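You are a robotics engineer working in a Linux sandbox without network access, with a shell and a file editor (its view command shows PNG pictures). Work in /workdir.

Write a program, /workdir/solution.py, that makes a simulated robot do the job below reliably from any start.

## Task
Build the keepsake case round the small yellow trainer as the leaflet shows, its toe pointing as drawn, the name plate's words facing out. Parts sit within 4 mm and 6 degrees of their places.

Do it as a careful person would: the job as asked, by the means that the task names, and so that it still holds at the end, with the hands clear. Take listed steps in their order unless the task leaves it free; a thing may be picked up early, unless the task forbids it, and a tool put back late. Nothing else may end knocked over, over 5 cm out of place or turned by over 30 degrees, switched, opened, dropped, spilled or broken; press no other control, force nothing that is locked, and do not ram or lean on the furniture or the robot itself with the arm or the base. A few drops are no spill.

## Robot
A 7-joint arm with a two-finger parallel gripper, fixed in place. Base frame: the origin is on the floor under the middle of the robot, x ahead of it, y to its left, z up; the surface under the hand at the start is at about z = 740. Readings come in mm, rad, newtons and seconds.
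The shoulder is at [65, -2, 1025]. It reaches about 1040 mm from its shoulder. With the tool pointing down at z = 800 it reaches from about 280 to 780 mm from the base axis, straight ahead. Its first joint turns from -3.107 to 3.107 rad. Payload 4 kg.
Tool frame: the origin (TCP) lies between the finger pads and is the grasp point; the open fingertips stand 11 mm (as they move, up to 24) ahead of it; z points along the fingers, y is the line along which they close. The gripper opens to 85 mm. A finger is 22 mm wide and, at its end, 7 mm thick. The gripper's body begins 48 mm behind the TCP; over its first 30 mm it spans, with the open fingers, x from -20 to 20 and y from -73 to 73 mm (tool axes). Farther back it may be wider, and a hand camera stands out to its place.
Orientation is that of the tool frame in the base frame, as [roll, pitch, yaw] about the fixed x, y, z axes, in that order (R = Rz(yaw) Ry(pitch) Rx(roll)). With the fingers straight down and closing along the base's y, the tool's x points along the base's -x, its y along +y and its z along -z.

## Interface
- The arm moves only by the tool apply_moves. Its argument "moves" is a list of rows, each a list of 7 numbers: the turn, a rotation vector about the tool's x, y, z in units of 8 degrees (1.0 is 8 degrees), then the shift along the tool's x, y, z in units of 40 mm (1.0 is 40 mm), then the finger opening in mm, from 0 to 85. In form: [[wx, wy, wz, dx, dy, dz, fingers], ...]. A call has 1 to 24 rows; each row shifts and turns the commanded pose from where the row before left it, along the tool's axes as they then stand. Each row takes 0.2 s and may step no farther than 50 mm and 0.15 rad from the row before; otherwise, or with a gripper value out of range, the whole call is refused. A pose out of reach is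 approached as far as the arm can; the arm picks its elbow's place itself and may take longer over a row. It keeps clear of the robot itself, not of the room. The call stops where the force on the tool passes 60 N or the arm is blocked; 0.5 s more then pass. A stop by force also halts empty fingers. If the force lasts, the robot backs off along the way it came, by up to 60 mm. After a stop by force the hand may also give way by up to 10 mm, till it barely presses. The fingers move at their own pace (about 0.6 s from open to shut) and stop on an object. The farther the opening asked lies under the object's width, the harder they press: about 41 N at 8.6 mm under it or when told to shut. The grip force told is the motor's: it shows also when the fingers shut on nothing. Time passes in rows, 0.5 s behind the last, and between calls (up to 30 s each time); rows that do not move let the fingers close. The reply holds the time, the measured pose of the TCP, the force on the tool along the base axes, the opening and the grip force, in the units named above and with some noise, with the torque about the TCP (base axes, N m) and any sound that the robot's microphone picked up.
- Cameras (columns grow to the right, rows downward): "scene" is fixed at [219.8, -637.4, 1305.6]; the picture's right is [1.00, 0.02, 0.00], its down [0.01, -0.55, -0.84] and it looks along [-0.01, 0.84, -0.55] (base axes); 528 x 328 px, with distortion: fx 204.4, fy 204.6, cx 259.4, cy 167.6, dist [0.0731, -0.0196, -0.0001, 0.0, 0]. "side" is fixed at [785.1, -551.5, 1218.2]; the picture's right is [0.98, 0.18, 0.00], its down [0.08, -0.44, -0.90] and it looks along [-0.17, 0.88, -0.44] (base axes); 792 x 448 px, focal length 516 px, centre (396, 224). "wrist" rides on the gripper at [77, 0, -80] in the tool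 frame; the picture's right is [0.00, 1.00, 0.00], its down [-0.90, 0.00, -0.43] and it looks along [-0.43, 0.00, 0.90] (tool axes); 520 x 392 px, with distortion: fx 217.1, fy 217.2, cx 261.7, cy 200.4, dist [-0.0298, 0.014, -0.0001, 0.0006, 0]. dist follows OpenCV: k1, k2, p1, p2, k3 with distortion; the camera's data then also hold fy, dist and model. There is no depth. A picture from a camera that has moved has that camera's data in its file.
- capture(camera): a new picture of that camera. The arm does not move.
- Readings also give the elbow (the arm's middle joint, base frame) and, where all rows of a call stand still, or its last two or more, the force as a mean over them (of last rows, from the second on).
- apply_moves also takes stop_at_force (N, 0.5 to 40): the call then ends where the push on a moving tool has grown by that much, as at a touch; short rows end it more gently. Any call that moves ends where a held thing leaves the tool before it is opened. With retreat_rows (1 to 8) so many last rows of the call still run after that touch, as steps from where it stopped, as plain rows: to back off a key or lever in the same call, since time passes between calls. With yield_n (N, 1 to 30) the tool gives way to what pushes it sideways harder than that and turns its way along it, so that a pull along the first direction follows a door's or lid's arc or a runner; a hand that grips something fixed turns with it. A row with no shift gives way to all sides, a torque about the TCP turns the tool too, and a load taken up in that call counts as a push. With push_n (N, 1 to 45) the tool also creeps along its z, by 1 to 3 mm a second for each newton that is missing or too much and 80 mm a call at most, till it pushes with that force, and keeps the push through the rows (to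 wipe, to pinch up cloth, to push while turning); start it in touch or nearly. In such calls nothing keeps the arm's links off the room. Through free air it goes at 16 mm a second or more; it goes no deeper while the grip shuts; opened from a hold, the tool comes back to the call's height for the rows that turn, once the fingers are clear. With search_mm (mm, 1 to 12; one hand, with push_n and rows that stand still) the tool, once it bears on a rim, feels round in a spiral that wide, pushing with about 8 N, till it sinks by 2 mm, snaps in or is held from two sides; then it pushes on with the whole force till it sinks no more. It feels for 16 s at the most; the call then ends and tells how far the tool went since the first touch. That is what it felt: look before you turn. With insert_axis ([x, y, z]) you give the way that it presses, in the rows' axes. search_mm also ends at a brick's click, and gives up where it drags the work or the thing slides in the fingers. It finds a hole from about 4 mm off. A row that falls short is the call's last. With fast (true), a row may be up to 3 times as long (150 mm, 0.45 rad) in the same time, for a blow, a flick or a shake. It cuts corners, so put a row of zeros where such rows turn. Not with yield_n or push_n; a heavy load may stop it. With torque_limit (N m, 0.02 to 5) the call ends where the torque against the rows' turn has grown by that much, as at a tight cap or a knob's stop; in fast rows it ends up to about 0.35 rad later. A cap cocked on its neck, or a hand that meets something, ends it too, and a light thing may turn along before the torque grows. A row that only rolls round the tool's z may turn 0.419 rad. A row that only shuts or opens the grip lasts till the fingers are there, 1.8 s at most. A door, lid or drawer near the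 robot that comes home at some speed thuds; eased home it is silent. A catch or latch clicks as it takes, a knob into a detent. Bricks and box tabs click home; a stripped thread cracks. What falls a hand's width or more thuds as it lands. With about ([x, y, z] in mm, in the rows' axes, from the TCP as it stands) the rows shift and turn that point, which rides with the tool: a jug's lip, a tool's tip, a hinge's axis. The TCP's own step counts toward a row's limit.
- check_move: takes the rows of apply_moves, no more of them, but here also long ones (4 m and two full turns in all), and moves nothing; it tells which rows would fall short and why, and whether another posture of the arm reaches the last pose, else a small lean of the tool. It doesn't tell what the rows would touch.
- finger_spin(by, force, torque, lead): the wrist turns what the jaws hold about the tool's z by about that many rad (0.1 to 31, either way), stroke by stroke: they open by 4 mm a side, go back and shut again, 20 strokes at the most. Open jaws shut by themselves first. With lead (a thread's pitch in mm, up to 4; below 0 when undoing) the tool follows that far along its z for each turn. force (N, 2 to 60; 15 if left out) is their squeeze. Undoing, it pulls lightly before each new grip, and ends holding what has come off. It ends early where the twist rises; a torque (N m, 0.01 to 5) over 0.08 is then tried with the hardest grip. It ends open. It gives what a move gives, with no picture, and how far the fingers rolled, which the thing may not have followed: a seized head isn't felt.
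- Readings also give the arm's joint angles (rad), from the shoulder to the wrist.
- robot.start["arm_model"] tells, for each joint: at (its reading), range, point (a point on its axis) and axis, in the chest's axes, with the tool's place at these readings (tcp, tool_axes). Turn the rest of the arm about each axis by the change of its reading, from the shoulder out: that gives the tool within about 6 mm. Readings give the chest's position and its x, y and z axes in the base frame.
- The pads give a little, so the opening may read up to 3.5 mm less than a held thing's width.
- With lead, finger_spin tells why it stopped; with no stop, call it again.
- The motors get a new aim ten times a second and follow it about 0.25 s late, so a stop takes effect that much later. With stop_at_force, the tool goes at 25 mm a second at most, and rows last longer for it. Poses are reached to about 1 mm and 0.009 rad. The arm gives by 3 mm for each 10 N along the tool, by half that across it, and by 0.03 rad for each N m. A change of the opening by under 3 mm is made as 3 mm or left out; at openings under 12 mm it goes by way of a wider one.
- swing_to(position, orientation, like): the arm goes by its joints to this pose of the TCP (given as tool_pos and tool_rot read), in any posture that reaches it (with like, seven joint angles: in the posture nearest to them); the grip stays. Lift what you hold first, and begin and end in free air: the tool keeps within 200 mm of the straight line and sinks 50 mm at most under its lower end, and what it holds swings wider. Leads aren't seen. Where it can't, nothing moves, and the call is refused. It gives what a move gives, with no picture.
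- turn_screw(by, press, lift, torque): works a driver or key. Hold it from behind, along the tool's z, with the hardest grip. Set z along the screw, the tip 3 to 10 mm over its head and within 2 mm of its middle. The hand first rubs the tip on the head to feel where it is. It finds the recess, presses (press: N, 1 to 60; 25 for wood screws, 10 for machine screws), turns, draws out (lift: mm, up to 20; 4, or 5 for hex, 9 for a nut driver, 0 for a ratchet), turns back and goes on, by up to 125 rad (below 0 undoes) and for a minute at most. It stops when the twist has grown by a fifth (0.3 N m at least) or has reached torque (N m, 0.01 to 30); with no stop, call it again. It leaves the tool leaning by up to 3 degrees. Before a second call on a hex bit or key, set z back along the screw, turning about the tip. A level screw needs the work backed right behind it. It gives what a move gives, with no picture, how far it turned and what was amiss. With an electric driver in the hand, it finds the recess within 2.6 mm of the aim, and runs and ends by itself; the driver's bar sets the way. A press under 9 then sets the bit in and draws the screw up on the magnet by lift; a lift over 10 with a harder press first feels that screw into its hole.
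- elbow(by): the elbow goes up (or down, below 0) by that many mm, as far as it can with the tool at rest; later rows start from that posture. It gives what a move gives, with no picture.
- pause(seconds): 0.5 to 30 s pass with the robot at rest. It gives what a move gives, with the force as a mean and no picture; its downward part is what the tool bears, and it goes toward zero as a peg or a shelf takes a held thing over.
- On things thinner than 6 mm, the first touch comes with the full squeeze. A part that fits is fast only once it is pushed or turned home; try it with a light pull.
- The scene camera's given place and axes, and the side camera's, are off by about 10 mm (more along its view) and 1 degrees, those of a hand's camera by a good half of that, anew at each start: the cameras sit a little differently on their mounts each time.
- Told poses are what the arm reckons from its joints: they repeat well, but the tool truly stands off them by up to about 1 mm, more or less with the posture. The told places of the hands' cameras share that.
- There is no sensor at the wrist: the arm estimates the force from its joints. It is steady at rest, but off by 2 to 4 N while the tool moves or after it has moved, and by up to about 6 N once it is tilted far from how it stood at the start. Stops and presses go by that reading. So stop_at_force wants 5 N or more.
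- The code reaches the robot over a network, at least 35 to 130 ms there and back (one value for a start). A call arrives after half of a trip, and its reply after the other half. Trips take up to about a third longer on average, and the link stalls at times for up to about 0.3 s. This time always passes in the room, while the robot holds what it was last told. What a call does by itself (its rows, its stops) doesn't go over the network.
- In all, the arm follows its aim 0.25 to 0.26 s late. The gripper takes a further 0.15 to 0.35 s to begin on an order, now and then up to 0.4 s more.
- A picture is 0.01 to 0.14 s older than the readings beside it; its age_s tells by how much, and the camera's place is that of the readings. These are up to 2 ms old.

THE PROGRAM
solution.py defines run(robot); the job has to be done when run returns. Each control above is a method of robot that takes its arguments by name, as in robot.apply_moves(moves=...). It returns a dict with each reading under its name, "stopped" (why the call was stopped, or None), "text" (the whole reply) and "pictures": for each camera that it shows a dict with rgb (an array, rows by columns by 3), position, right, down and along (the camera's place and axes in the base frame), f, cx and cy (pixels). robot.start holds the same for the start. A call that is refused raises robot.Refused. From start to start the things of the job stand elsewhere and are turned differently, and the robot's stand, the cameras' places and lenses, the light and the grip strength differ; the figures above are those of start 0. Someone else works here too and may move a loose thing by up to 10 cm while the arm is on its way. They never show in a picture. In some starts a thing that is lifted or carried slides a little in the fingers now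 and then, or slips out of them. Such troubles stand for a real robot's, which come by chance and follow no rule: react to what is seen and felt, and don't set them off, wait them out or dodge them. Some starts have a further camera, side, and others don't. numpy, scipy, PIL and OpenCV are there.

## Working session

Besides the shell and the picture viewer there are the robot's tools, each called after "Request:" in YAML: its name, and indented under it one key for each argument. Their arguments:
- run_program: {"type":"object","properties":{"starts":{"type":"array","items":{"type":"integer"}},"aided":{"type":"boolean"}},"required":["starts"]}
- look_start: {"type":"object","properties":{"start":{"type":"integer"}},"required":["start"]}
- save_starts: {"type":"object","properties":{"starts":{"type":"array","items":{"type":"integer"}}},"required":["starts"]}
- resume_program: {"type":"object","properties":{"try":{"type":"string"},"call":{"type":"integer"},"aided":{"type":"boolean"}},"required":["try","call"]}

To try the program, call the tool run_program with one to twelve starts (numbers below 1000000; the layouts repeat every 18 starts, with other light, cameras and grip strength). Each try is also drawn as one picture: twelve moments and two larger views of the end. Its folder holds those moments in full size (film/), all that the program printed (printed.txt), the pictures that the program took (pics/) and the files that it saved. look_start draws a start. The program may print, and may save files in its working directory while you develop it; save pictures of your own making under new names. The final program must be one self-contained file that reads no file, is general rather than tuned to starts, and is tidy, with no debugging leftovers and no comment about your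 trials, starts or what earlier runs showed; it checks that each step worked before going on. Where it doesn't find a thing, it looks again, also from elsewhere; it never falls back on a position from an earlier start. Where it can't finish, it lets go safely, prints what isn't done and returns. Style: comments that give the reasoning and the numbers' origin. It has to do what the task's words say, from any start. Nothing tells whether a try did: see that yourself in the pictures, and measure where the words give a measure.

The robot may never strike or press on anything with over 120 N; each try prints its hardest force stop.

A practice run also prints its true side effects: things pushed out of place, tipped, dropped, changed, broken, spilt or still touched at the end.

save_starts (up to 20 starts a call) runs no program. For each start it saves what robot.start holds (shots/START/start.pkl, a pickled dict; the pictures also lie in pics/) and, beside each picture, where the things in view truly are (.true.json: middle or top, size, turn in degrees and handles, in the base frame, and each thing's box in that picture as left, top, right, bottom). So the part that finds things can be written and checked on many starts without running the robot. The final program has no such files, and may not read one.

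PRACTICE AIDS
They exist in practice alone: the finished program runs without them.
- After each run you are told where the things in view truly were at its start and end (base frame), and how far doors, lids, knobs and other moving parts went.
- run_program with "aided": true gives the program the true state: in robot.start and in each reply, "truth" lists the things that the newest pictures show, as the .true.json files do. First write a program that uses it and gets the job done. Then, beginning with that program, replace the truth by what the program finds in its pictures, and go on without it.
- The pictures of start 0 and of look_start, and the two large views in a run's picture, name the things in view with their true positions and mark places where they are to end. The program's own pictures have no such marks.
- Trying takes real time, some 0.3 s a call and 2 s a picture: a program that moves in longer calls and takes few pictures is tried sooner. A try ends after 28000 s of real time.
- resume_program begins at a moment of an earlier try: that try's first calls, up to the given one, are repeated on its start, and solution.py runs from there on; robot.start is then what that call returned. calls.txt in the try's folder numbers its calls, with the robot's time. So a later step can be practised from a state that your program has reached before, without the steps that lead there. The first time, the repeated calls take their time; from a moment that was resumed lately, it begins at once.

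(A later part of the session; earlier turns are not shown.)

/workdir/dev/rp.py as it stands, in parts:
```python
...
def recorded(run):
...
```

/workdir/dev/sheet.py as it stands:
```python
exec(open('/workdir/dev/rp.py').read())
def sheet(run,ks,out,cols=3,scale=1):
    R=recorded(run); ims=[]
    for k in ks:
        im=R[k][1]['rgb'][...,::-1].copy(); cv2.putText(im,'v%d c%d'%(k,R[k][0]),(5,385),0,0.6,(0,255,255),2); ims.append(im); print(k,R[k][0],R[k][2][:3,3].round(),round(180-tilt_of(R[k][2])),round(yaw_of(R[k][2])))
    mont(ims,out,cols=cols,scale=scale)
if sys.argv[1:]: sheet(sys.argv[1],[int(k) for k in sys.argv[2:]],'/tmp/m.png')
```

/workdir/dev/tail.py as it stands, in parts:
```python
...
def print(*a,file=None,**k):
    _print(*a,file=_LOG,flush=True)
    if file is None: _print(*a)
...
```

```bash
cd /workdir; ls runs/049_start147/pics | grep wrist.png | wc -l; grep -n -i "left the\|leaves\|slip\|thud\|sound\|heard" runs/049_start147/calls.txt runs/049_start142/calls.txt runs/049_start149/calls.txt | cut -c1-260 | head; python3 - <<'EOF'
import sys; sys.argv=['x']
exec(open('/workdir/dev/sheet.py').read())
n=len(recorded('049_start147')); print(n)
sheet('049_start147',[30,31,32,33,35,37,n-9,n-8,n-7],'/tmp/m.png')
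EOF
```

```text
55
54
30 215 [436. 372. 888.] 20 58
31 225 [ 414.  387. 1024.] 0 -32
32 230 [437. 374. 889.] 20 58
33 240 [634. 419. 985.] 20 -25
35 256 [558. 326. 926.] 0 -25
37 264 [511. 495. 887.] 0 58
45 329 [682.   4. 807.] 0 54
46 338 [522. 346. 810.] 0 -24
47 349 [557. 327. 916.] 0 -24
```

View /tmp/m.png

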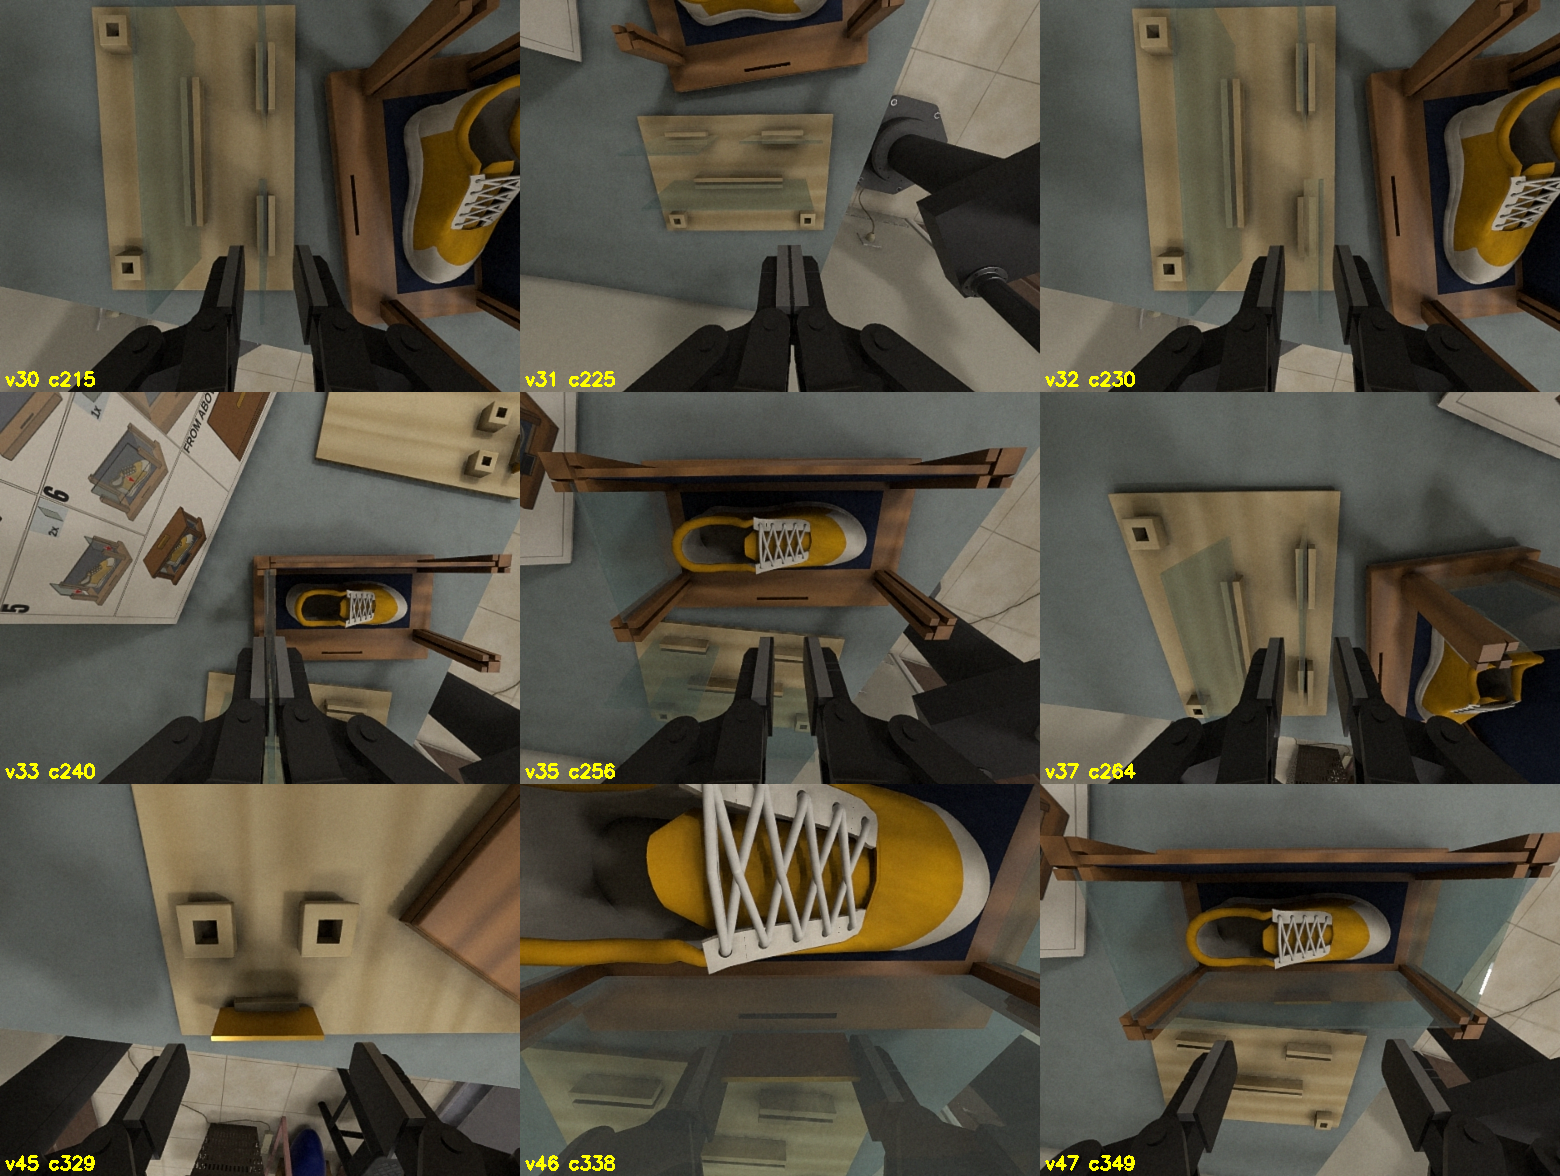

